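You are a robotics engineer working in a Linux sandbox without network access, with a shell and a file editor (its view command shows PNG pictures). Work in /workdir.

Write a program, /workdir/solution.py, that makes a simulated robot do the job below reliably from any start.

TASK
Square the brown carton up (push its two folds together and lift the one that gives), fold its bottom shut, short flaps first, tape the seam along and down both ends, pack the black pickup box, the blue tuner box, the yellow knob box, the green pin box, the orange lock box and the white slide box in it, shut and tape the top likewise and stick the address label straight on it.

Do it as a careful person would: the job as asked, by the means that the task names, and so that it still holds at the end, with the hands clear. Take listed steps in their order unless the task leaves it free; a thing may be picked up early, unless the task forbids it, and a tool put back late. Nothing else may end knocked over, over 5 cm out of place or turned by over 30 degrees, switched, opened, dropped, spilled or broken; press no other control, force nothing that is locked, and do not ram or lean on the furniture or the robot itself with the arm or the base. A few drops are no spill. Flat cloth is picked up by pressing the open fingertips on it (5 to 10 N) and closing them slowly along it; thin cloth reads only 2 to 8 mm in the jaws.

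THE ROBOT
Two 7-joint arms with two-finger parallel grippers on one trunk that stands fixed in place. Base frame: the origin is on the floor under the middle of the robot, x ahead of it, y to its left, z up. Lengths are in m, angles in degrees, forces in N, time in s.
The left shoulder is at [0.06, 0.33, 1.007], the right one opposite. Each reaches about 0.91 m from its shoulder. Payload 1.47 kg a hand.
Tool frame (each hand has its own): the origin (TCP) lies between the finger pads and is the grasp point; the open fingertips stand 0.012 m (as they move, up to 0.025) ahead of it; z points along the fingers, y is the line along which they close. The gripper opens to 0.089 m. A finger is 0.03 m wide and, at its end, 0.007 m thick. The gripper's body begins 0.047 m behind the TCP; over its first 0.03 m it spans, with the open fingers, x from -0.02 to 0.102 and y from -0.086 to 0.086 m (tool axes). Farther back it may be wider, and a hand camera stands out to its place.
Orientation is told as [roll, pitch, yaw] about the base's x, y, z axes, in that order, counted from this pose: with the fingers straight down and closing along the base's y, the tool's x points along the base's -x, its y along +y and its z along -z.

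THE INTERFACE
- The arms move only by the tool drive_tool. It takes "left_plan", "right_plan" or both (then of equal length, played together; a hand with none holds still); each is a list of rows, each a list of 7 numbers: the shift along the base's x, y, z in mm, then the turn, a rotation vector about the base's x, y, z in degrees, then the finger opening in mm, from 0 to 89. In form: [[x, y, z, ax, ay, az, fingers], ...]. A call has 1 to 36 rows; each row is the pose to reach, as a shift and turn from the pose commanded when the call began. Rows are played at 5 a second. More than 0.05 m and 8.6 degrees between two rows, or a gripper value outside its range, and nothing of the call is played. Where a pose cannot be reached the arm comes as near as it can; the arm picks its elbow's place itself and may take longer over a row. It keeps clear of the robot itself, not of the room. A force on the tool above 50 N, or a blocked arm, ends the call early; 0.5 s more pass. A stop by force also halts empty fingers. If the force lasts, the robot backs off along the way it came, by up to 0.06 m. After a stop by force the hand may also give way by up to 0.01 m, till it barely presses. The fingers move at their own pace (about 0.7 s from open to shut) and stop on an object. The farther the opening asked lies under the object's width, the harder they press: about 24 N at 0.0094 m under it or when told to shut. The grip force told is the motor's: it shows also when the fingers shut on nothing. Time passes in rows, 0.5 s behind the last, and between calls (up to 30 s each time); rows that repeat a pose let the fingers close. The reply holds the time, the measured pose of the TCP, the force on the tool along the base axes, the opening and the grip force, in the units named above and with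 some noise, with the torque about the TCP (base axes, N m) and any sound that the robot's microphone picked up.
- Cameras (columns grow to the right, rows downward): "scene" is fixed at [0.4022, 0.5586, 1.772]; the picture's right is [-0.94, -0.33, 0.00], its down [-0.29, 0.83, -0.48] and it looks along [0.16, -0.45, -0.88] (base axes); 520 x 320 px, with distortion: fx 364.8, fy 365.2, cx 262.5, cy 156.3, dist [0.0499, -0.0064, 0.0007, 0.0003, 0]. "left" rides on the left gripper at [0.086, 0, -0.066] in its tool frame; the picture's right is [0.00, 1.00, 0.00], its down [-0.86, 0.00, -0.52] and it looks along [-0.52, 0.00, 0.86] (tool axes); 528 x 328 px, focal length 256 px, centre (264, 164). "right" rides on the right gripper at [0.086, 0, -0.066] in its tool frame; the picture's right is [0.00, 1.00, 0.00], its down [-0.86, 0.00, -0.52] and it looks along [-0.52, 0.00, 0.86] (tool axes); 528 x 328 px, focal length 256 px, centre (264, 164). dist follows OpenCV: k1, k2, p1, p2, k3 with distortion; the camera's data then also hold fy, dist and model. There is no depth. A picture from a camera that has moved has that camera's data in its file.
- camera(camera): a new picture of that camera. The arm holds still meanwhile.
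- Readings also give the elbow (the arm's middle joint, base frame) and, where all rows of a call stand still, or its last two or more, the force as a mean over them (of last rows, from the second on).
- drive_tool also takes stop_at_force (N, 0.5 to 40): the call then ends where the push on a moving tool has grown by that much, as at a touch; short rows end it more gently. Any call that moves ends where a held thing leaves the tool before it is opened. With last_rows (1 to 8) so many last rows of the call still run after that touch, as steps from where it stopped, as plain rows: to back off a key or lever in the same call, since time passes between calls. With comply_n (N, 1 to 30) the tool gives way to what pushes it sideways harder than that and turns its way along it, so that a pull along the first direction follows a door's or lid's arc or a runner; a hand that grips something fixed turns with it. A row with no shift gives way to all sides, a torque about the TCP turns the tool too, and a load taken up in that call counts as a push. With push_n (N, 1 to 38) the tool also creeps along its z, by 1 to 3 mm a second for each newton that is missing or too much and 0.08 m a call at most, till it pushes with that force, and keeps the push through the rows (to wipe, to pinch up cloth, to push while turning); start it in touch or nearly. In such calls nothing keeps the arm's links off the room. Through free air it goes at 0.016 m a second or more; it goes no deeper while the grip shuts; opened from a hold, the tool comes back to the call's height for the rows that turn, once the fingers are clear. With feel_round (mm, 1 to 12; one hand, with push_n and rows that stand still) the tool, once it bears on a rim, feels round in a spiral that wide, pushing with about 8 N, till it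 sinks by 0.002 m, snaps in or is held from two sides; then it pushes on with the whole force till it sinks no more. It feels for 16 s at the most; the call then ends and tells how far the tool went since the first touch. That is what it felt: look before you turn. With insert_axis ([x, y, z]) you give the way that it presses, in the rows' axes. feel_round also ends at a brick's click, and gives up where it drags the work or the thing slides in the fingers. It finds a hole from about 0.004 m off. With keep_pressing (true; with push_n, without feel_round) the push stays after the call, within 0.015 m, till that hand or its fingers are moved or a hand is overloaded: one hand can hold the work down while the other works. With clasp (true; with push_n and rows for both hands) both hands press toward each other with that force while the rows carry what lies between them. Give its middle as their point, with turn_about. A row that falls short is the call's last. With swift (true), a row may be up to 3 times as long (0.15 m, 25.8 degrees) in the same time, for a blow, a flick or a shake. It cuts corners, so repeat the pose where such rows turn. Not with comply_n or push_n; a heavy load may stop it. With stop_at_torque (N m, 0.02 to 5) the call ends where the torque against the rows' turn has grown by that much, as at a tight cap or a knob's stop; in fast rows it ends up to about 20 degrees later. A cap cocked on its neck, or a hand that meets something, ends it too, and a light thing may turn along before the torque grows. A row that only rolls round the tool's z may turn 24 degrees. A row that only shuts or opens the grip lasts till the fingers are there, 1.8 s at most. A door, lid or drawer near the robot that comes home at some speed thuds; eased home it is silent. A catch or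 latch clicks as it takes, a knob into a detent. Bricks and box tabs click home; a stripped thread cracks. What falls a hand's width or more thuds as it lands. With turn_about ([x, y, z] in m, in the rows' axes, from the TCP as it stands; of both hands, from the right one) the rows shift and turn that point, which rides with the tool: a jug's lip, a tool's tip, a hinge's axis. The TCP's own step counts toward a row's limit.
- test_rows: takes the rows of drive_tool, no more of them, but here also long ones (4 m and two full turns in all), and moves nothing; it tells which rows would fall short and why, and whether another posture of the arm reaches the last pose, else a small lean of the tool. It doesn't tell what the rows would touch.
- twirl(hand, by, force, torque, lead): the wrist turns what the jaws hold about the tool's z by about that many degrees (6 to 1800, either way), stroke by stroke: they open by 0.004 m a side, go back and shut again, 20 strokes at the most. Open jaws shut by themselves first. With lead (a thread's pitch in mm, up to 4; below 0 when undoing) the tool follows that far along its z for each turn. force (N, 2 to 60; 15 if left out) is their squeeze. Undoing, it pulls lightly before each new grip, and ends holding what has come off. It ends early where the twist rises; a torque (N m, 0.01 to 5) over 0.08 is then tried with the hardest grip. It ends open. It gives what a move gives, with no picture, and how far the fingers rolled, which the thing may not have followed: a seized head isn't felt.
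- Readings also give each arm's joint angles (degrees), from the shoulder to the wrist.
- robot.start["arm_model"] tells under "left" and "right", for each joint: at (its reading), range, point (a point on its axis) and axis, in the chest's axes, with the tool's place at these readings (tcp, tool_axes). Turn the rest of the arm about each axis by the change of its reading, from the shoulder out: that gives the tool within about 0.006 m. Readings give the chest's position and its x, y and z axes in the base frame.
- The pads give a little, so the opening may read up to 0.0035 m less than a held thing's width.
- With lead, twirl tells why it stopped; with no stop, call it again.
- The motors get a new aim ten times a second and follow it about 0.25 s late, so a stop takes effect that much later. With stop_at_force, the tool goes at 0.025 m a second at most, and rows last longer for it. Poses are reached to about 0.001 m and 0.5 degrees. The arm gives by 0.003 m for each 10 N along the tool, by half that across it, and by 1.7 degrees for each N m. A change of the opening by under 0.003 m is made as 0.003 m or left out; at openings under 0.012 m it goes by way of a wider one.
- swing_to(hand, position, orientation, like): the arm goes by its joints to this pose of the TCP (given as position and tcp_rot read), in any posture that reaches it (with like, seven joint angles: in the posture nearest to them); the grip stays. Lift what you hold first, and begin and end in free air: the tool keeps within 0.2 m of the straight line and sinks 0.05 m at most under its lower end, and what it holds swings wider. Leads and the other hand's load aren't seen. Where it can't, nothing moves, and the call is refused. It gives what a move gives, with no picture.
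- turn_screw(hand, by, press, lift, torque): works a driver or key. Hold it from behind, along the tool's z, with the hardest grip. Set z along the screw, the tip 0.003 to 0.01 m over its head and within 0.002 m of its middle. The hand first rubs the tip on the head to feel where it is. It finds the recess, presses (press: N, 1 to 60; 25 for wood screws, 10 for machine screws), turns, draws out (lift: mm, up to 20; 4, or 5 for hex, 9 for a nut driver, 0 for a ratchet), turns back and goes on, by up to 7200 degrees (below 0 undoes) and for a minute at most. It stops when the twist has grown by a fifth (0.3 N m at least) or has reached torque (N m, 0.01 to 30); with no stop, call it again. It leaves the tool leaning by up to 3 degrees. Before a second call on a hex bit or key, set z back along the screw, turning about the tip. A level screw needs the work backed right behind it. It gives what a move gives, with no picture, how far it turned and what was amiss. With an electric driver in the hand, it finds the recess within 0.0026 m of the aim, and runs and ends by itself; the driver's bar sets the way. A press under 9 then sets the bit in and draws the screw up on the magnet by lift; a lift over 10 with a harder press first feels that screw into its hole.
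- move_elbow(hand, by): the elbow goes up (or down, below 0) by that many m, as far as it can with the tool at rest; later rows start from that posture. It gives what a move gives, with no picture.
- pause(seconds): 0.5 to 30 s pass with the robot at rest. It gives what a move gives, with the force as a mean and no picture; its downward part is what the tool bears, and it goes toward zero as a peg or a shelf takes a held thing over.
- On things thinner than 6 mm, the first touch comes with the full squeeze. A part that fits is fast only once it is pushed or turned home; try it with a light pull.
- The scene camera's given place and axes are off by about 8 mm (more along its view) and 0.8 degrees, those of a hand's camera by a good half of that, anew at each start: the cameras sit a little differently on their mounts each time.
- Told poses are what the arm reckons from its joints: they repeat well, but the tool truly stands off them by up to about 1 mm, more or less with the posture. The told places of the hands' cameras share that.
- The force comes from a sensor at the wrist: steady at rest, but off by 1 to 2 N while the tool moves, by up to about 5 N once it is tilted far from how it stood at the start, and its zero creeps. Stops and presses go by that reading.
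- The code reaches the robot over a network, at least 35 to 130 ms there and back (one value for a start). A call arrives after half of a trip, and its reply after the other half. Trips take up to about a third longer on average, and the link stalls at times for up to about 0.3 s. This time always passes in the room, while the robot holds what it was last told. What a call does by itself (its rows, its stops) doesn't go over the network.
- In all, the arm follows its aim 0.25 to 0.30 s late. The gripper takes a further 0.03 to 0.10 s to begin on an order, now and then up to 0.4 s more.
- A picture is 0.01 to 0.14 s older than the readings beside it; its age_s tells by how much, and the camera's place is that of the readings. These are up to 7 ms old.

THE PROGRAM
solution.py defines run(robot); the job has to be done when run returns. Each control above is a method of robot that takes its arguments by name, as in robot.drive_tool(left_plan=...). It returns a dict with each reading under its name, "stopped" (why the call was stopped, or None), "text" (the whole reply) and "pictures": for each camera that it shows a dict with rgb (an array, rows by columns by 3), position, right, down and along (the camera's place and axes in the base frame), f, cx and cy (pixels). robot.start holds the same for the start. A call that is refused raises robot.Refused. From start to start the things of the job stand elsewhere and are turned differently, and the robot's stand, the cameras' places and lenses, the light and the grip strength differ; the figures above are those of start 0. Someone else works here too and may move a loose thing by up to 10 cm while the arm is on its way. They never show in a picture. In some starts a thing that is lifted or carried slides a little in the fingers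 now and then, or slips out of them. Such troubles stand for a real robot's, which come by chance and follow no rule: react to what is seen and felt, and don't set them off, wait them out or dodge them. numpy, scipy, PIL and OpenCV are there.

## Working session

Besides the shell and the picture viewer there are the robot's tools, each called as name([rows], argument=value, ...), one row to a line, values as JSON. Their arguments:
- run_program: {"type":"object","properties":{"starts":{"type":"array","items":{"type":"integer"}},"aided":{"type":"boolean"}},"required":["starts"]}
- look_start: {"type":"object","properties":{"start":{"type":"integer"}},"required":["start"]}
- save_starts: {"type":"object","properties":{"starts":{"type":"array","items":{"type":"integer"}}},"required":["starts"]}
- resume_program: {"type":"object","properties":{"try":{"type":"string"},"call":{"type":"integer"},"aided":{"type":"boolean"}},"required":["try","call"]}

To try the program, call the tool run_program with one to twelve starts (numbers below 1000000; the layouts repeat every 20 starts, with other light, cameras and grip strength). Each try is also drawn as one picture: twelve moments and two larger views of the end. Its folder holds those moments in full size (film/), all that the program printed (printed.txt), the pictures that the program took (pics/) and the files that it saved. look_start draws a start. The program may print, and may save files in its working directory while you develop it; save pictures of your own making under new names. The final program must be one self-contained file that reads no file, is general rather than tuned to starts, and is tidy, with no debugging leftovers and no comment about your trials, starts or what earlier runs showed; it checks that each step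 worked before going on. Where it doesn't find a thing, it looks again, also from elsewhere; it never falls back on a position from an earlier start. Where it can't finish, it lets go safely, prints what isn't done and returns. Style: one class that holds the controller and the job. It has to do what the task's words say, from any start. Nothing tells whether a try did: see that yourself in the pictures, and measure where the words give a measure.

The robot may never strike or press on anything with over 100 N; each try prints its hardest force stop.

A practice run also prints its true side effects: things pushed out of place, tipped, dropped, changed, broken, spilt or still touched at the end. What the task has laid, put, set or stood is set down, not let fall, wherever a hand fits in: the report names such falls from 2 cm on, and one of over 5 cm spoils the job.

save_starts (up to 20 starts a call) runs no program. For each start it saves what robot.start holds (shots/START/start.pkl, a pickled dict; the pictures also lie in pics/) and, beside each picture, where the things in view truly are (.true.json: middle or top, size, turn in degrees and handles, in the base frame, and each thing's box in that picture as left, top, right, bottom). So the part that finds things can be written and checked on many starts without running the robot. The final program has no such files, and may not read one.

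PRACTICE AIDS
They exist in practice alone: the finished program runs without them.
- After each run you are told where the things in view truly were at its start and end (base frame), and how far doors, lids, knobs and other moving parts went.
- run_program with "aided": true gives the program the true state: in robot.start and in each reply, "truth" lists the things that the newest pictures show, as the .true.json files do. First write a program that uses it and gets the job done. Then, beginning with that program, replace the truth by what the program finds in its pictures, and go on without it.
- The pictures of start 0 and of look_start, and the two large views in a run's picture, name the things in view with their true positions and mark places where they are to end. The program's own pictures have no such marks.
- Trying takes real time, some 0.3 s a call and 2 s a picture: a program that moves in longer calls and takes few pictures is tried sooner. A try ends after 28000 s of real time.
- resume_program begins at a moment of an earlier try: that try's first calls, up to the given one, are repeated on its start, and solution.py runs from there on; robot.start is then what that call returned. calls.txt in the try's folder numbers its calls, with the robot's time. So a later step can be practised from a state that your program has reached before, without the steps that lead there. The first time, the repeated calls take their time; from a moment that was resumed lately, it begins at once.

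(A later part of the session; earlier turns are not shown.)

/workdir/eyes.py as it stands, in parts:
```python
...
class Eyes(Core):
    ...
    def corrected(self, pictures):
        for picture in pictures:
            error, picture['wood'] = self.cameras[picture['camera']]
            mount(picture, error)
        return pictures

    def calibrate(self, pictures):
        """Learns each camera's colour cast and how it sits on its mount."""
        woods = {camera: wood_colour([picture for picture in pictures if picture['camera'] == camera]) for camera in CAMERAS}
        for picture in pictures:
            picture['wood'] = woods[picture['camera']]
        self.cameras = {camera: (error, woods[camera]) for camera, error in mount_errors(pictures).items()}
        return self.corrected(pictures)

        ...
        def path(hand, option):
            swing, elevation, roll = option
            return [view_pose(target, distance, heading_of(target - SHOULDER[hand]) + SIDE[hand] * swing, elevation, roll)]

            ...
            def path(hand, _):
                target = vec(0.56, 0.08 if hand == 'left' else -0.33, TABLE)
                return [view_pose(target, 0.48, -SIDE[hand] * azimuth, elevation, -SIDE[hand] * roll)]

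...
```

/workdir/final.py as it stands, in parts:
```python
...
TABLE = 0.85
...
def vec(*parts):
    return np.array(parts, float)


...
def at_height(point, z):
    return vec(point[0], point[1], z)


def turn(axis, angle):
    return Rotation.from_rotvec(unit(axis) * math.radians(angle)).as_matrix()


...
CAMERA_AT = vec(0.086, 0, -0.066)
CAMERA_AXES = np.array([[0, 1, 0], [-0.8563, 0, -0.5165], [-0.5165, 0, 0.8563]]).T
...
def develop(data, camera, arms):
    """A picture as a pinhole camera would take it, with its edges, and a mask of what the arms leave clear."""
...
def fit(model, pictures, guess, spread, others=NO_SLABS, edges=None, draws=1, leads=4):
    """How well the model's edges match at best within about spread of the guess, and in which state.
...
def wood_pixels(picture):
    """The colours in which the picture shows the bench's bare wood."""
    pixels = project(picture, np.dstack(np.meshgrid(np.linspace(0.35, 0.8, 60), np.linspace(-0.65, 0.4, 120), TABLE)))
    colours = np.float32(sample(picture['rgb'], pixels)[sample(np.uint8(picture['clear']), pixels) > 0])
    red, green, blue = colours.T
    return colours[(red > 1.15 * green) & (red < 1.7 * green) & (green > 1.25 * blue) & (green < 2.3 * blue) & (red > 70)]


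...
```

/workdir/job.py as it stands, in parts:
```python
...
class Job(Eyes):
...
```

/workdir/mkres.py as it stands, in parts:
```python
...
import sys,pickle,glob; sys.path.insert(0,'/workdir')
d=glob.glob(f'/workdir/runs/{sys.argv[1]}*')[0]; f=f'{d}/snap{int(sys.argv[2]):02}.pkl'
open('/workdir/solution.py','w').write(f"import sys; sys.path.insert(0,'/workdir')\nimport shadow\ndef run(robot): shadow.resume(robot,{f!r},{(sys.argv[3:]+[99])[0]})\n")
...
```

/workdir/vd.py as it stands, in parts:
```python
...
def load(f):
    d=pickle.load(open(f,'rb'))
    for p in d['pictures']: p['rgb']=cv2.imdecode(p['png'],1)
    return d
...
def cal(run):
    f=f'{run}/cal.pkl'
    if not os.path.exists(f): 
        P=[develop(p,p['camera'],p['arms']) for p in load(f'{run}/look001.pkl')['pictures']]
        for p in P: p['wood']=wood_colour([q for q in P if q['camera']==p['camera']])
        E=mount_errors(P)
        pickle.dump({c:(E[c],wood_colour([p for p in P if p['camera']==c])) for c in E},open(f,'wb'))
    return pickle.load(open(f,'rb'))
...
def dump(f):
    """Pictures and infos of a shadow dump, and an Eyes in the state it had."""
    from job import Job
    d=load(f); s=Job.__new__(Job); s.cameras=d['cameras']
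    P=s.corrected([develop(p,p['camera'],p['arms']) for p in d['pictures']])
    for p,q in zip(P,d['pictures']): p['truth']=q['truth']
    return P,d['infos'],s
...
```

View /workdir/m.png

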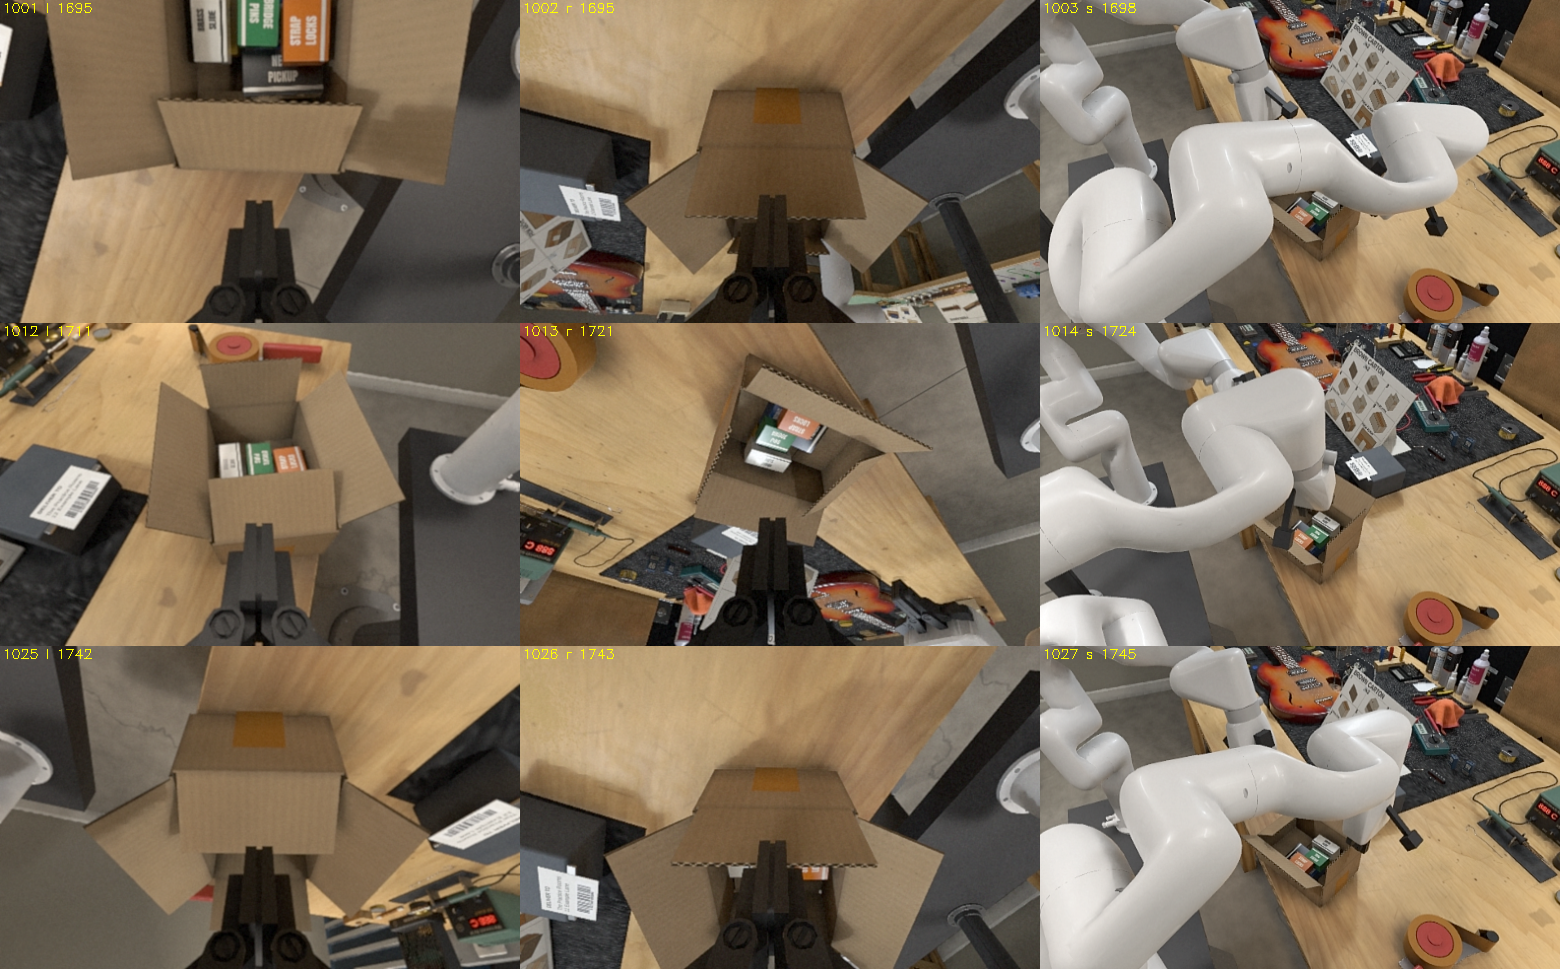

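```bash
cd /workdir && grep -c camera runs/099_start76/calls.txt; ls runs/099_start76/pics/*.png | wc -l; python - <<'EOF'
import glob
C=[l.split() for l in open('runs/099_start76/calls.txt') if 'camera' in l]
P=sorted((int(f.split('/')[-1].split('_')[0]),f.split('_')[-1][0]) for f in glob.glob('runs/099_start76/pics/*.png'))
P=[p for p in P if p[0]>0]
last=None
for c,p in zip(C,P):
    d=p[0]-int(c[0])
    if d!=last: print(c,p,d,end=' | ')
    last=d
EOF
```

```text
346
349
['16', '23.8', 's', 'camera'] (19, 'l') 3 | ['18', '24.1', 's', 'camera'] (22, 's') 4 | ['27', '35.9', 's', 'camera'] (33, 'l') 6 | ['38', '48.3', 's', 'camera'] (46, 'l') 8 | ['52', '65.8', 's', 'camera'] (62, 'l') 10 | ['60', '73.9', 's', 'camera'] (71, 'l') 11 | ['68', '109.0', 's', 'camera'] (81, 'l') 13 | ['80', '125.6', 's', 'camera'] (95, 'l') 15 | ['101', '167.4', 's', 'camera'] (120, 'l') 19 | ['112', '183.3', 's', 'camera'] (132, 'l') 20 | ['133', '226.5', 's', 'camera'] (156, 'l') 23 | ['146', '245.4', 's', 'camera'] (170, 'l') 24 | ['158', '273.0', 's', 'camera'] (183, 'l') 25 | ['170', '288.3', 's', 'camera'] (196, 'l') 26 | ['191', '324.1', 's', 'camera'] (219, 'l') 28 | ['209', '348.3', 's', 'camera'] (238, 'l') 29 | ['221', '368.8', 's', 'camera'] (251, 'r') 30 | ['239', '396.8', 's', 'camera'] (270, 'l') 31 | ['332', '555.2', 's', 'camera'] (365, 'r') 33 | ['415', '697.6', 's', 'camera'] (449, 'r') 34 | ['474', '789.4', 's', 'camera'] (509, 'r') 35 | ['490', '823.6', 's', 'camera'] (526, 'r') 36 | ['599', '1000.9', 's', 'camera'] (636, 'r') 37 | 
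```

```bash
cd /workdir && cat > plain.py <<'EOF'
"""Pictures of a plain (unlogged) run."""
import glob,json
from vd import *
from eyes import *
np.set_printoptions(linewidth=200,suppress=True)
def listing(run):
    C=[l.split() for l in open(run+'/calls.txt') if 'camera' in l]
    P=[p for p in sorted((int(f.split('/')[-1].split('_')[0]),f) for f in glob.glob(run+'/pics/*.png')) if p[0]>0]
    return [(n,int(c[0]),float(c[1]),f) for c,(n,f) in zip(C,P)]
def tool(p): R=p['told'][1]@CAMERA_AXES.T; return p['told'][0]-R@CAMERA_AT,R
def pic(f):
    d=json.load(open(f[:-3]+'json')); d['rgb']=cv2.imread(f)[:,:,::-1]; c=f.split('_')[-1][:-4]; arms=[]
    if c!='scene':
        R=np.column_stack([d['right'],d['down'],d['along']])@CAMERA_AXES.T; t=d['position']-R@CAMERA_AT
        arms=[(*(t+R@(0,s*o,.024-b)),r) for o,b,r in((.025,.06,.022),(.006,.033,.015),(.001,.011,.011)) for s in(1,-1)]
    return develop(d,c,np.array(arms))
def setup(run):
    from job import Job
    s=Job.__new__(Job); L=listing(run); s.blocks={}; s.fallen=set(); f=run+'/cal.pkl'
    if not os.path.exists(f):
        P=[pic(l[3]) for l in L[:15]]; s.calibrate([p for p in P if p['camera']!='scene']+[max([p for p in P if p['camera']=='scene'],key=lambda p:len(wood_pixels(p)))]); pickle.dump(s.cameras,open(f,'wb'))
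    s.cameras=pickle.load(open(f,'rb')); F={l[0]:l[3] for l in L}
    return s,lambda *ns:s.corrected([pic(F[n]) for n in ns])
EOF
cat > pm.py <<'EOF'
"""python pm.py RUN t0 t1 [cams] [width]: montage of a plain run's pictures between these times."""
import sys; from plain import *
run=glob.glob(f'runs/{sys.argv[1]}*')[0]; t0,t1=map(float,sys.argv[2:4]); cams=(sys.argv[4:]+['lrs'])[0]; W=int((sys.argv[5:]+[260])[0]); H=W*328//528
ims=[]
for n,call,t,f in listing(run):
    c=f.split('_')[-1][0]
    if t0<=t<=t1 and c in cams:
        im=cv2.resize(np.uint8(255*(cv2.imread(f)/255)**.8),(W,H),interpolation=cv2.INTER_AREA); cv2.putText(im,f'{n} {c} #{call} {t:.0f}',(2,12),0,.45,(0,255,255),1); ims.append(im)
k=min(len(ims),1560//W); print(len(ims)); ims=ims[:k*(1100//H)]
while len(ims)%k: ims.append(ims[0]*0)
cv2.imwrite('m.png',np.vstack([np.hstack(ims[i:i+k]) for i in range(0,len(ims),k)]))
EOF
cat > t44.py <<'EOF'
from plain import *
s,get=setup('runs/099_start76')
st=vec(.47,-.146,-68,90,0,0,-45,-45,0,1)
for ns in ((720,721),(750,751),(787,788),(798,799),(933,934),(1001,1002),(1012,1013),(1025,1026),(1037,1038),(1046,1047)):
    P=get(*ns); g=st.copy()
    if ns[0]<750: g[6:8]=0
    m,r=fit(carton_slabs,P,g,vec(.06,.06,12,5,30,30,30,30,0,0),draws=8,leads=8)
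    tips=[(tool(p)[0]+.024*tool(p)[1][:,2]-at_height(r,TABLE))@turn(Z,r[2])*1000 for p in P]
    print(ns,round(m,2),(r*[1000,1000,1,1,1,1,1,1,1,1]).round(),'tips',*np.round(tips))
EOF
python t44.py
```

```text
(720, 721) 0.52 [ 487. -203.  -67.   89.   22.   -1.    3.   -0.    0.    1.] tips [-162.  -18.  264.] [  91. -135.  265.]
(750, 751) 0.63 [ 489. -200.  -67.   89.   22.    0.  -47.  -46.    0.    1.] tips [-158.  -20.  264.] [  41. -120.  294.]
(787, 788) 0.6 [ 474. -171.  -69.   89.   41.   -0.  -48.  -47.    0.    1.] tips [-155.   28.  236.] [  75. -113.  293.]
(798, 799) 0.61 [ 474. -172.  -69.   89.   40.   -1.  -46.  -45.    0.    1.] tips [-152.  -49.  286.] [ -2. -92. 320.]
(933, 934) 0.58 [ 465. -146.  -67.   89.   52.   -1.  -48.  -46.    0.    1.] tips [-161.   28.  236.] [  74. -115.  293.]
(1001, 1002) 0.42 [ 454. -119.  -67.   89.   14.    2.  -46.  -47.    0.    1.] tips [-107.   -2.  188.] [166.   0. 188.]
(1012, 1013) 0.56 [ 455. -121.  -67.   89.   53.   -1.  -48.  -47.    0.    1.] tips [-161.   26.  236.] [  81. -112.  293.]
(1025, 1026) 0.61 [ 453. -120.  -67.   89.    4.   -2.  -46.  -46.    0.    1.] tips [-135.    1.  187.] [138.   1. 189.]
(1037, 1038) 0.53 [432. -72. -65.  87.  51.   2. -46. -44.   0.   1.] tips [-107.  -17.  264.] [ 111. -109.  293.]
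(1046, 1047) 0.62 [431. -72. -66.  88.   5.   4. -45. -43.   0.   1.] tips [-136.   -0.  187.] [139.  -1. 189.]
```

```bash
cd /workdir && python pm.py 099_start76 1690 1850 lr 390; sed -n '960,1000p' runs/099_start76/calls.txt | tr '\n' ';'
```

```text
16
960 1630.5 s swing_to;961 1632.2 s swing_to;962 1633.8 s swing_to;963 1635.3 s drive_tool;964 1635.5 s camera;965 1635.7 s camera;966 1635.9 s camera;967 1639.7 s drive_tool;968 1641.8 s drive_tool;969 1643.4 s swing_to;970 1644.8 s swing_to;971 1646.2 s swing_to;972 1647.5 s swing_to;973 1648.9 s swing_to;974 1650.5 s drive_tool;975 1650.6 s camera;976 1650.8 s camera;977 1651.0 s camera;978 1654.0 s swing_to;979 1655.5 s swing_to;980 1657.0 s swing_to;981 1658.6 s swing_to;982 1660.1 s swing_to;983 1661.7 s swing_to;984 1663.2 s swing_to;985 1664.7 s swing_to;986 1666.2 s swing_to;987 1667.7 s drive_tool;988 1667.9 s camera;989 1668.1 s camera;990 1668.3 s camera;991 1673.0 s drive_tool;992 1683.7 s pause;993 1686.2 s drive_tool;994 1687.5 s drive_tool;995 1689.0 s swing_to;996 1690.5 s swing_to;997 1691.9 s swing_to;998 1693.3 s swing_to;999 1694.8 s drive_tool;1000 1695.0 s camera;
```

View /workdir/m.png

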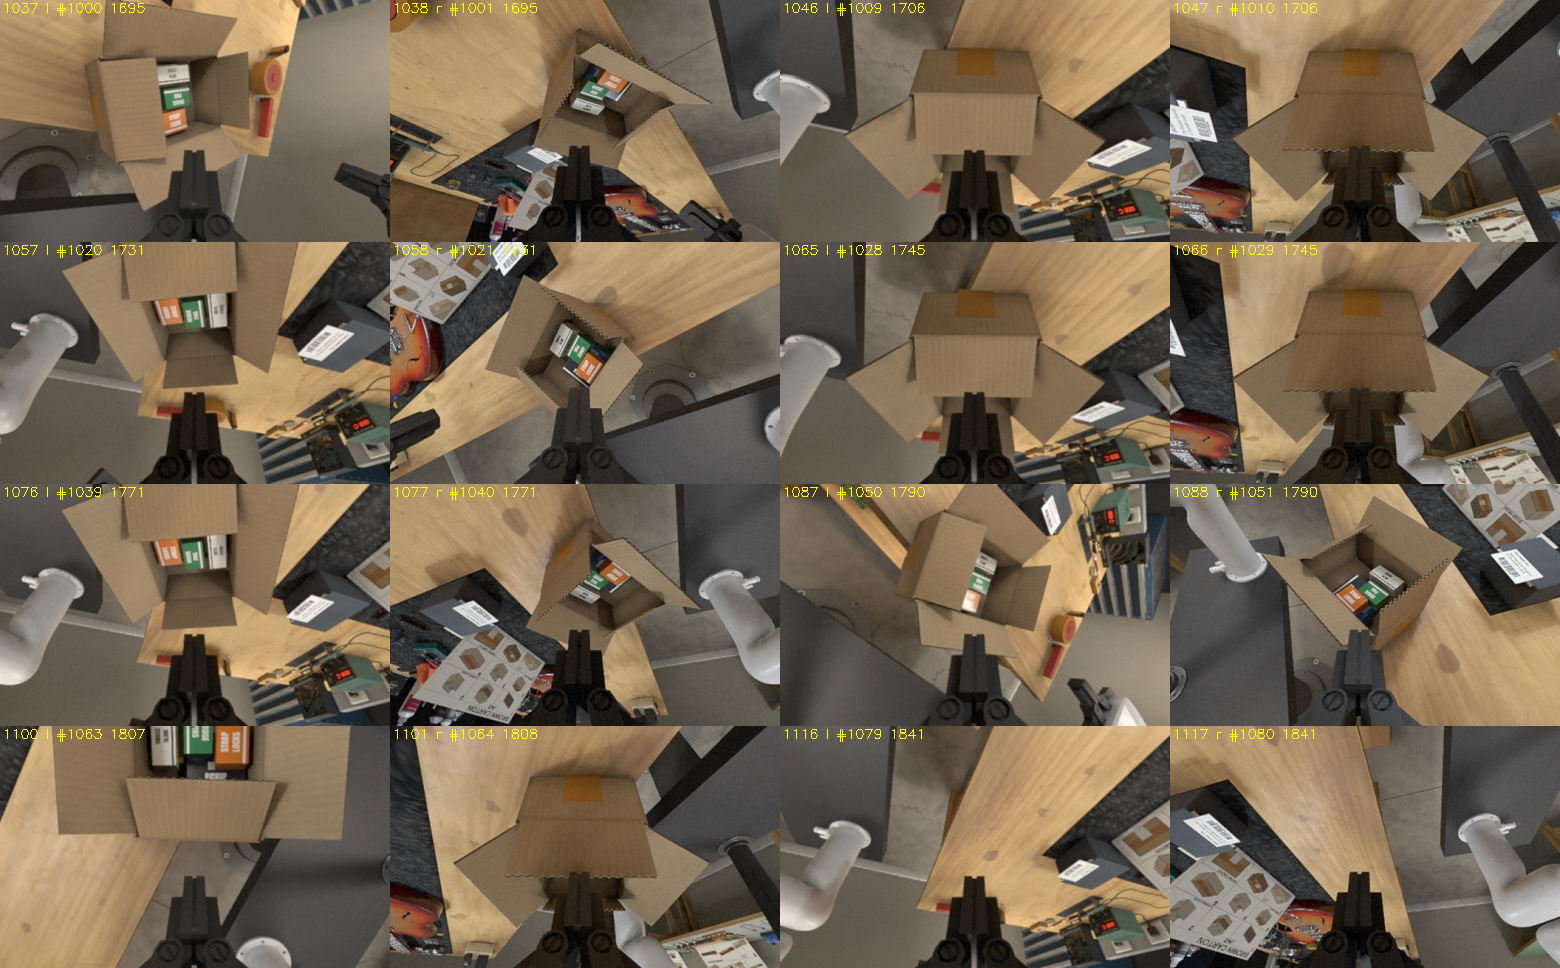

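```bash
cd /workdir && cat > t44.py <<'EOF'
from plain import *
s,get=setup('runs/099_start76')
print(s.cameras)
st=vec(.47,-.146,-68,90,0,0,-46,-46,0,1)
for ns in ((750,751),(777,),(787,788),(835,),(862,),(891,),(910,911),(933,934),(962,),(991,),(1025,),(1026,),(1057,1058),(1065,1066),(1076,1077),(1100,1101)):
    P=get(*ns); g=st.copy()
    if ns[0]>1050: g[:2]=.41,-.02
    if ns[0]>1070: g[:2]=.38,.05
    m,r=fit(carton_slabs,P,g,vec(.06,.06,12,3,8,8,8,8,0,0),draws=8,leads=8)
    tips=[(tool(p)[0]+.024*tool(p)[1][:,2]-at_height(r,TABLE))@turn(Z,r[2])*1000 for p in P]
    print(ns,round(m,2),(r*[1000,1000,1,1,1,1,1,1,1,1]).round(),'tips',*np.round(tips))
EOF
python t44.py; python pm.py 099_start76 1100 1260 lrs 390
```

```text
{'left': (array([-0.00006344, -0.00407478, -0.00015547, -0.01017395, -0.00334723, -0.0011976 ]), array([162., 126.,  86.])), 'right': (array([ 0.00354357, -0.00132424,  0.00000672, -0.00744636,  0.00186077,  0.00304938]), array([151., 119.,  84.])), 'scene': (array([ 0.00093136, -0.00015091,  0.00791302,  0.00775211,  0.00708153, -0.01532683]), array([153., 122.,  86.]))}
(750, 751) 0.62 [ 489. -201.  -67.   89.   21.    0.  -47.  -46.    0.    1.] tips [-159.  -20.  264.] [  40. -120.  294.]
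(777,) 0.43 [ 472. -170.  -68.   88.   -3.   -3.  -47.  -49.    0.    1.] tips [  4. -17. 203.]
(787, 788) 0.49 [ 474. -169.  -68.   87.    3.   -0.  -45.  -47.    0.    1.] tips [-154.   29.  236.] [  76. -114.  293.]
(835,) 0.44 [ 473. -172.  -69.   90.    3.   -1.  -51.  -45.    0.    1.] tips [ 30. -18. 202.]
(862,) 0.46 [ 463. -143.  -67.   88.   -5.   -2.  -46.  -43.    0.    1.] tips [ 31.  38. 197.]
(891,) 0.4 [ 466. -144.  -67.   90.   -6.   -1.  -49.  -50.    0.    1.] tips [ 29.  -1. 191.]
(910, 911) 0.52 [ 465. -146.  -67.   88.  -15.   -2.  -45.  -45.    0.    1.] tips [-225.  133.  333.] [-106.   22.  298.]
(933, 934) 0.49 [ 464. -145.  -67.   90.  -18.   -2.  -48.  -46.    0.    1.] tips [-159.   28.  236.] [  75. -115.  293.]
(962,) 0.34 [ 458. -134.  -68.   88.    2.   -1.  -51.  -46.    0.    1.] tips [ 14. -36. 195.]
(991,) 0.45 [ 454. -119.  -67.   88.   -3.   -2.  -46.  -46.    0.    1.] tips [ 28.  46. 196.]
(1025,) 0.64 [ 453. -120.  -66.   88.    7.    0.  -45.  -43.    0.    1.] tips [-135.    3.  187.]
(1026,) 0.6 [ 453. -119.  -67.   89.    0.   -3.  -47.  -43.    0.    1.] tips [139.   1. 189.]
(1057, 1058) 0.49 [404. -13. -64.  87.  -6.  -1. -48. -45.   0.   1.] tips [-56.  16. 291.] [  86. -111.  300.]
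(1065, 1066) 0.64 [404. -14. -65.  89.   5.   4. -45. -41.   0.   1.] tips [-135.   -1.  187.] [137.   0. 189.]
(1076, 1077) 0.49 [375.  44. -63.  88.  -7.   0. -47. -45.   0.   1.] tips [-56.  15. 291.] [144. -96. 293.]
(1100, 1101) 0.46 [376.  40. -62.  87.   3.   6. -44. -44.   0.   1.] tips [-138.    4.  186.] [136.  -0. 188.]
17
```

View /workdir/m.png

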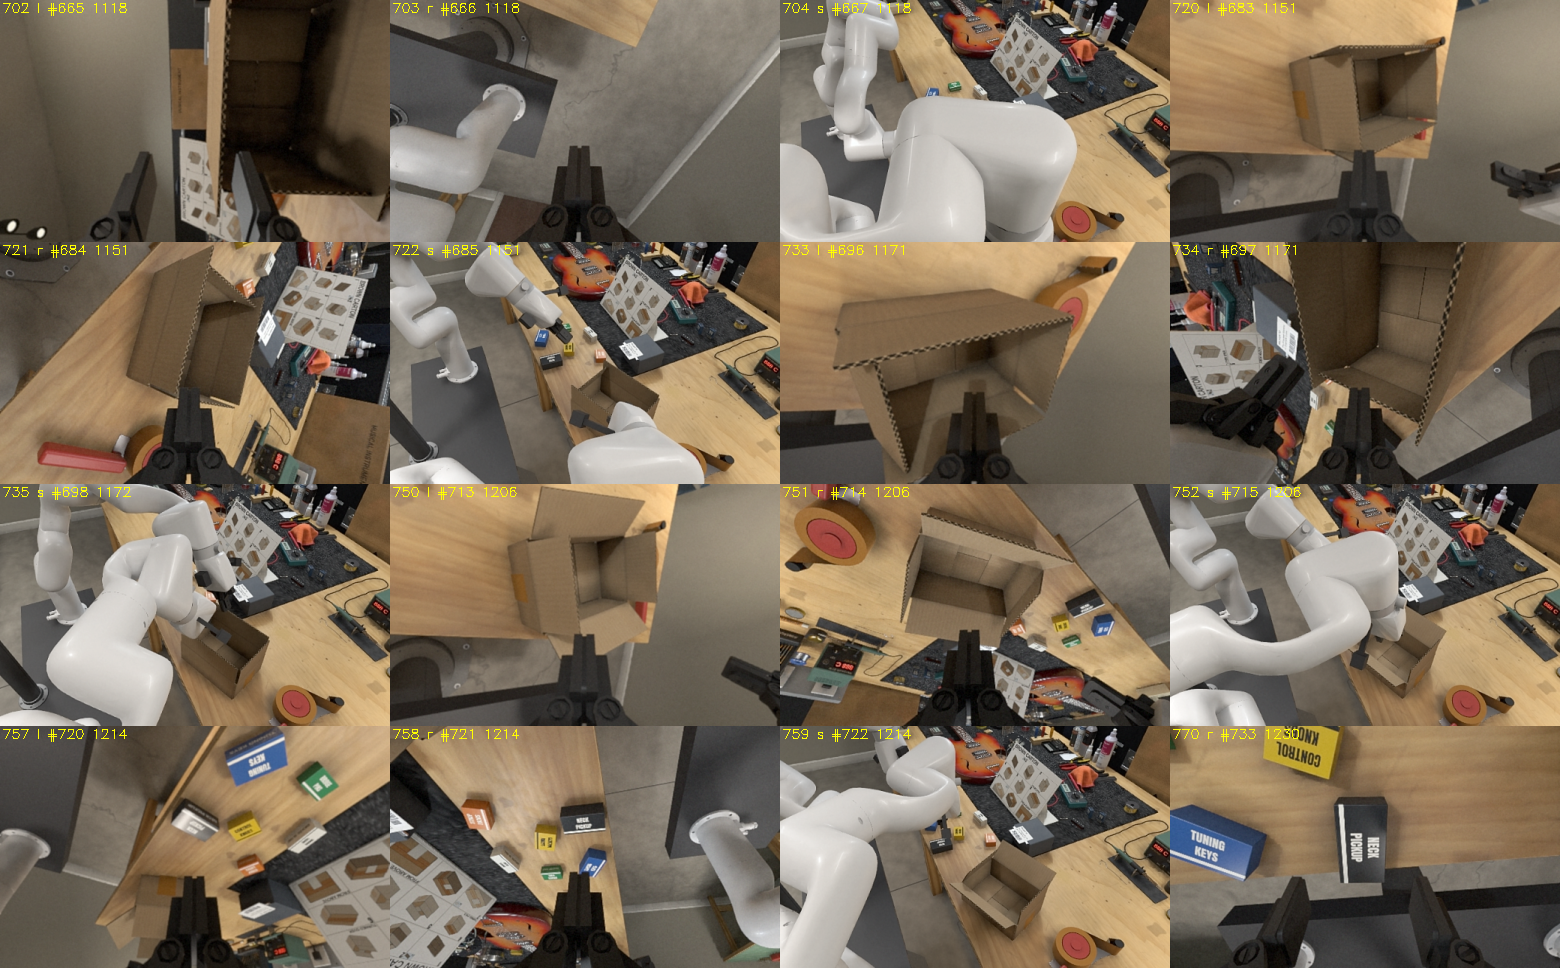

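```bash
cd /workdir && python pm.py 099_start76 940 1120 lr 390; for d in runs/09[36]_*; do echo -n "$d: "; grep -a -A14 'STEP 12' $d/log.txt | grep -a 'set_upright\|carton \[' | head -2 | sed 's/cost.*//; s/.*carton \[[^]]*\]//' | tr '\n' ' '; echo; done
```

```text
17
runs/093_start41: 
runs/093_start44:    set_upright: [(-0.02, 30.0, 1.0)]   [ 450 -299  -72   92    1   -1    2   -3    0    1] err [ 0  2  0  1  1 -1  1 -3]  
runs/093_start45:    set_upright: [(-0.02, 45.0, 1.0)]   [ 622 -206  -85   91   -2   -1   -4    1    1    1] err [ 0  0  0  0 -2 -1 -5 -1]  
runs/093_start48:    set_upright: [(-0.02, 30.0, 1.0)]   [ 559 -202  -61   90    0   -2    2   -1    0    1] err [ 0  1 -1  1  0 -1  1 -1]  
runs/093_start50:    set_upright: [(-0.02, 45.0, 1.0)]   [ 483 -253  -68   91    1    2    2    0    0    1] err [ 1 -1  0  1  1  2  1  0]  
runs/093_start51:    set_upright: [(-0.02, 45.0, 1.0)]   [ 557 -295  -60   93    1   -2   -2    1    0    1] err [ 2  2  0  1  1 -2 -3  1]  
runs/093_start53:    set_upright: [(-0.02, 30.0, 1.0)]   [ 484 -299  -69   91    2   -1    3   -2    0    1] err [-1  1  0  1  2  0  2 -2]  
runs/093_start58: 
runs/096_start41:    set_upright: [(-0.02, 30.0, 1.0)]   [ 557 -247  -60   93    3   -2    2   -3    0    1] err [-1  3 -1  1  3 -2  1 -2]  
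runs/096_start42:    set_upright: [(-0.02, 30.0, 1.0)]   [ 521 -200  -63   91    0   -2    3   -4    0    1] err [-1  1  0  1  0 -2  2 -4]  
runs/096_start43:    set_upright: [(-0.02, 30.0, 1.0)]   [ 558 -153  -60   90    1   -1    1   -2    0    1] err [ 0  0  0  0  1  0  0 -2]  
runs/096_start46:    set_upright: [(0, 20, -1)]  
runs/096_start48:    set_upright: [(-0.02, 30.0, 1.0)]   [ 557 -202  -60   92    2   -1    2    1    0    1] err [-1  2 -1  1  2  0  1  1]  
runs/096_start51:    set_upright: [(-0.02, 45.0, 1.0)]   [ 559 -296  -59   93    1    0    0   -1    0    1] err [ 1  0  0  0  1  1 -1 -1]  
runs/096_start52:    set_upright: [(-0.02, 45.0, 1.0)]   [ 558 -293  -60   93    2   -2    2    1    0    1] err [ 0  2  0  1  2 -2  1  1]  
runs/096_start55:    set_upright: [(-0.02, 30.0, 1.0)]   [ 553 -248  -91   90   -1    3    4   -1    1    1] err [ 0 -1  0 -2 -1  3  3 -1]  
runs/096_start56: 
runs/096_start58:    set_upright: [(-0.02, 30.0, 1.0)]   [ 520 -249  -64   92    2   -1    3   -1    0    1] err [-1  1 -1  1  2 -1  2 -1]  
```

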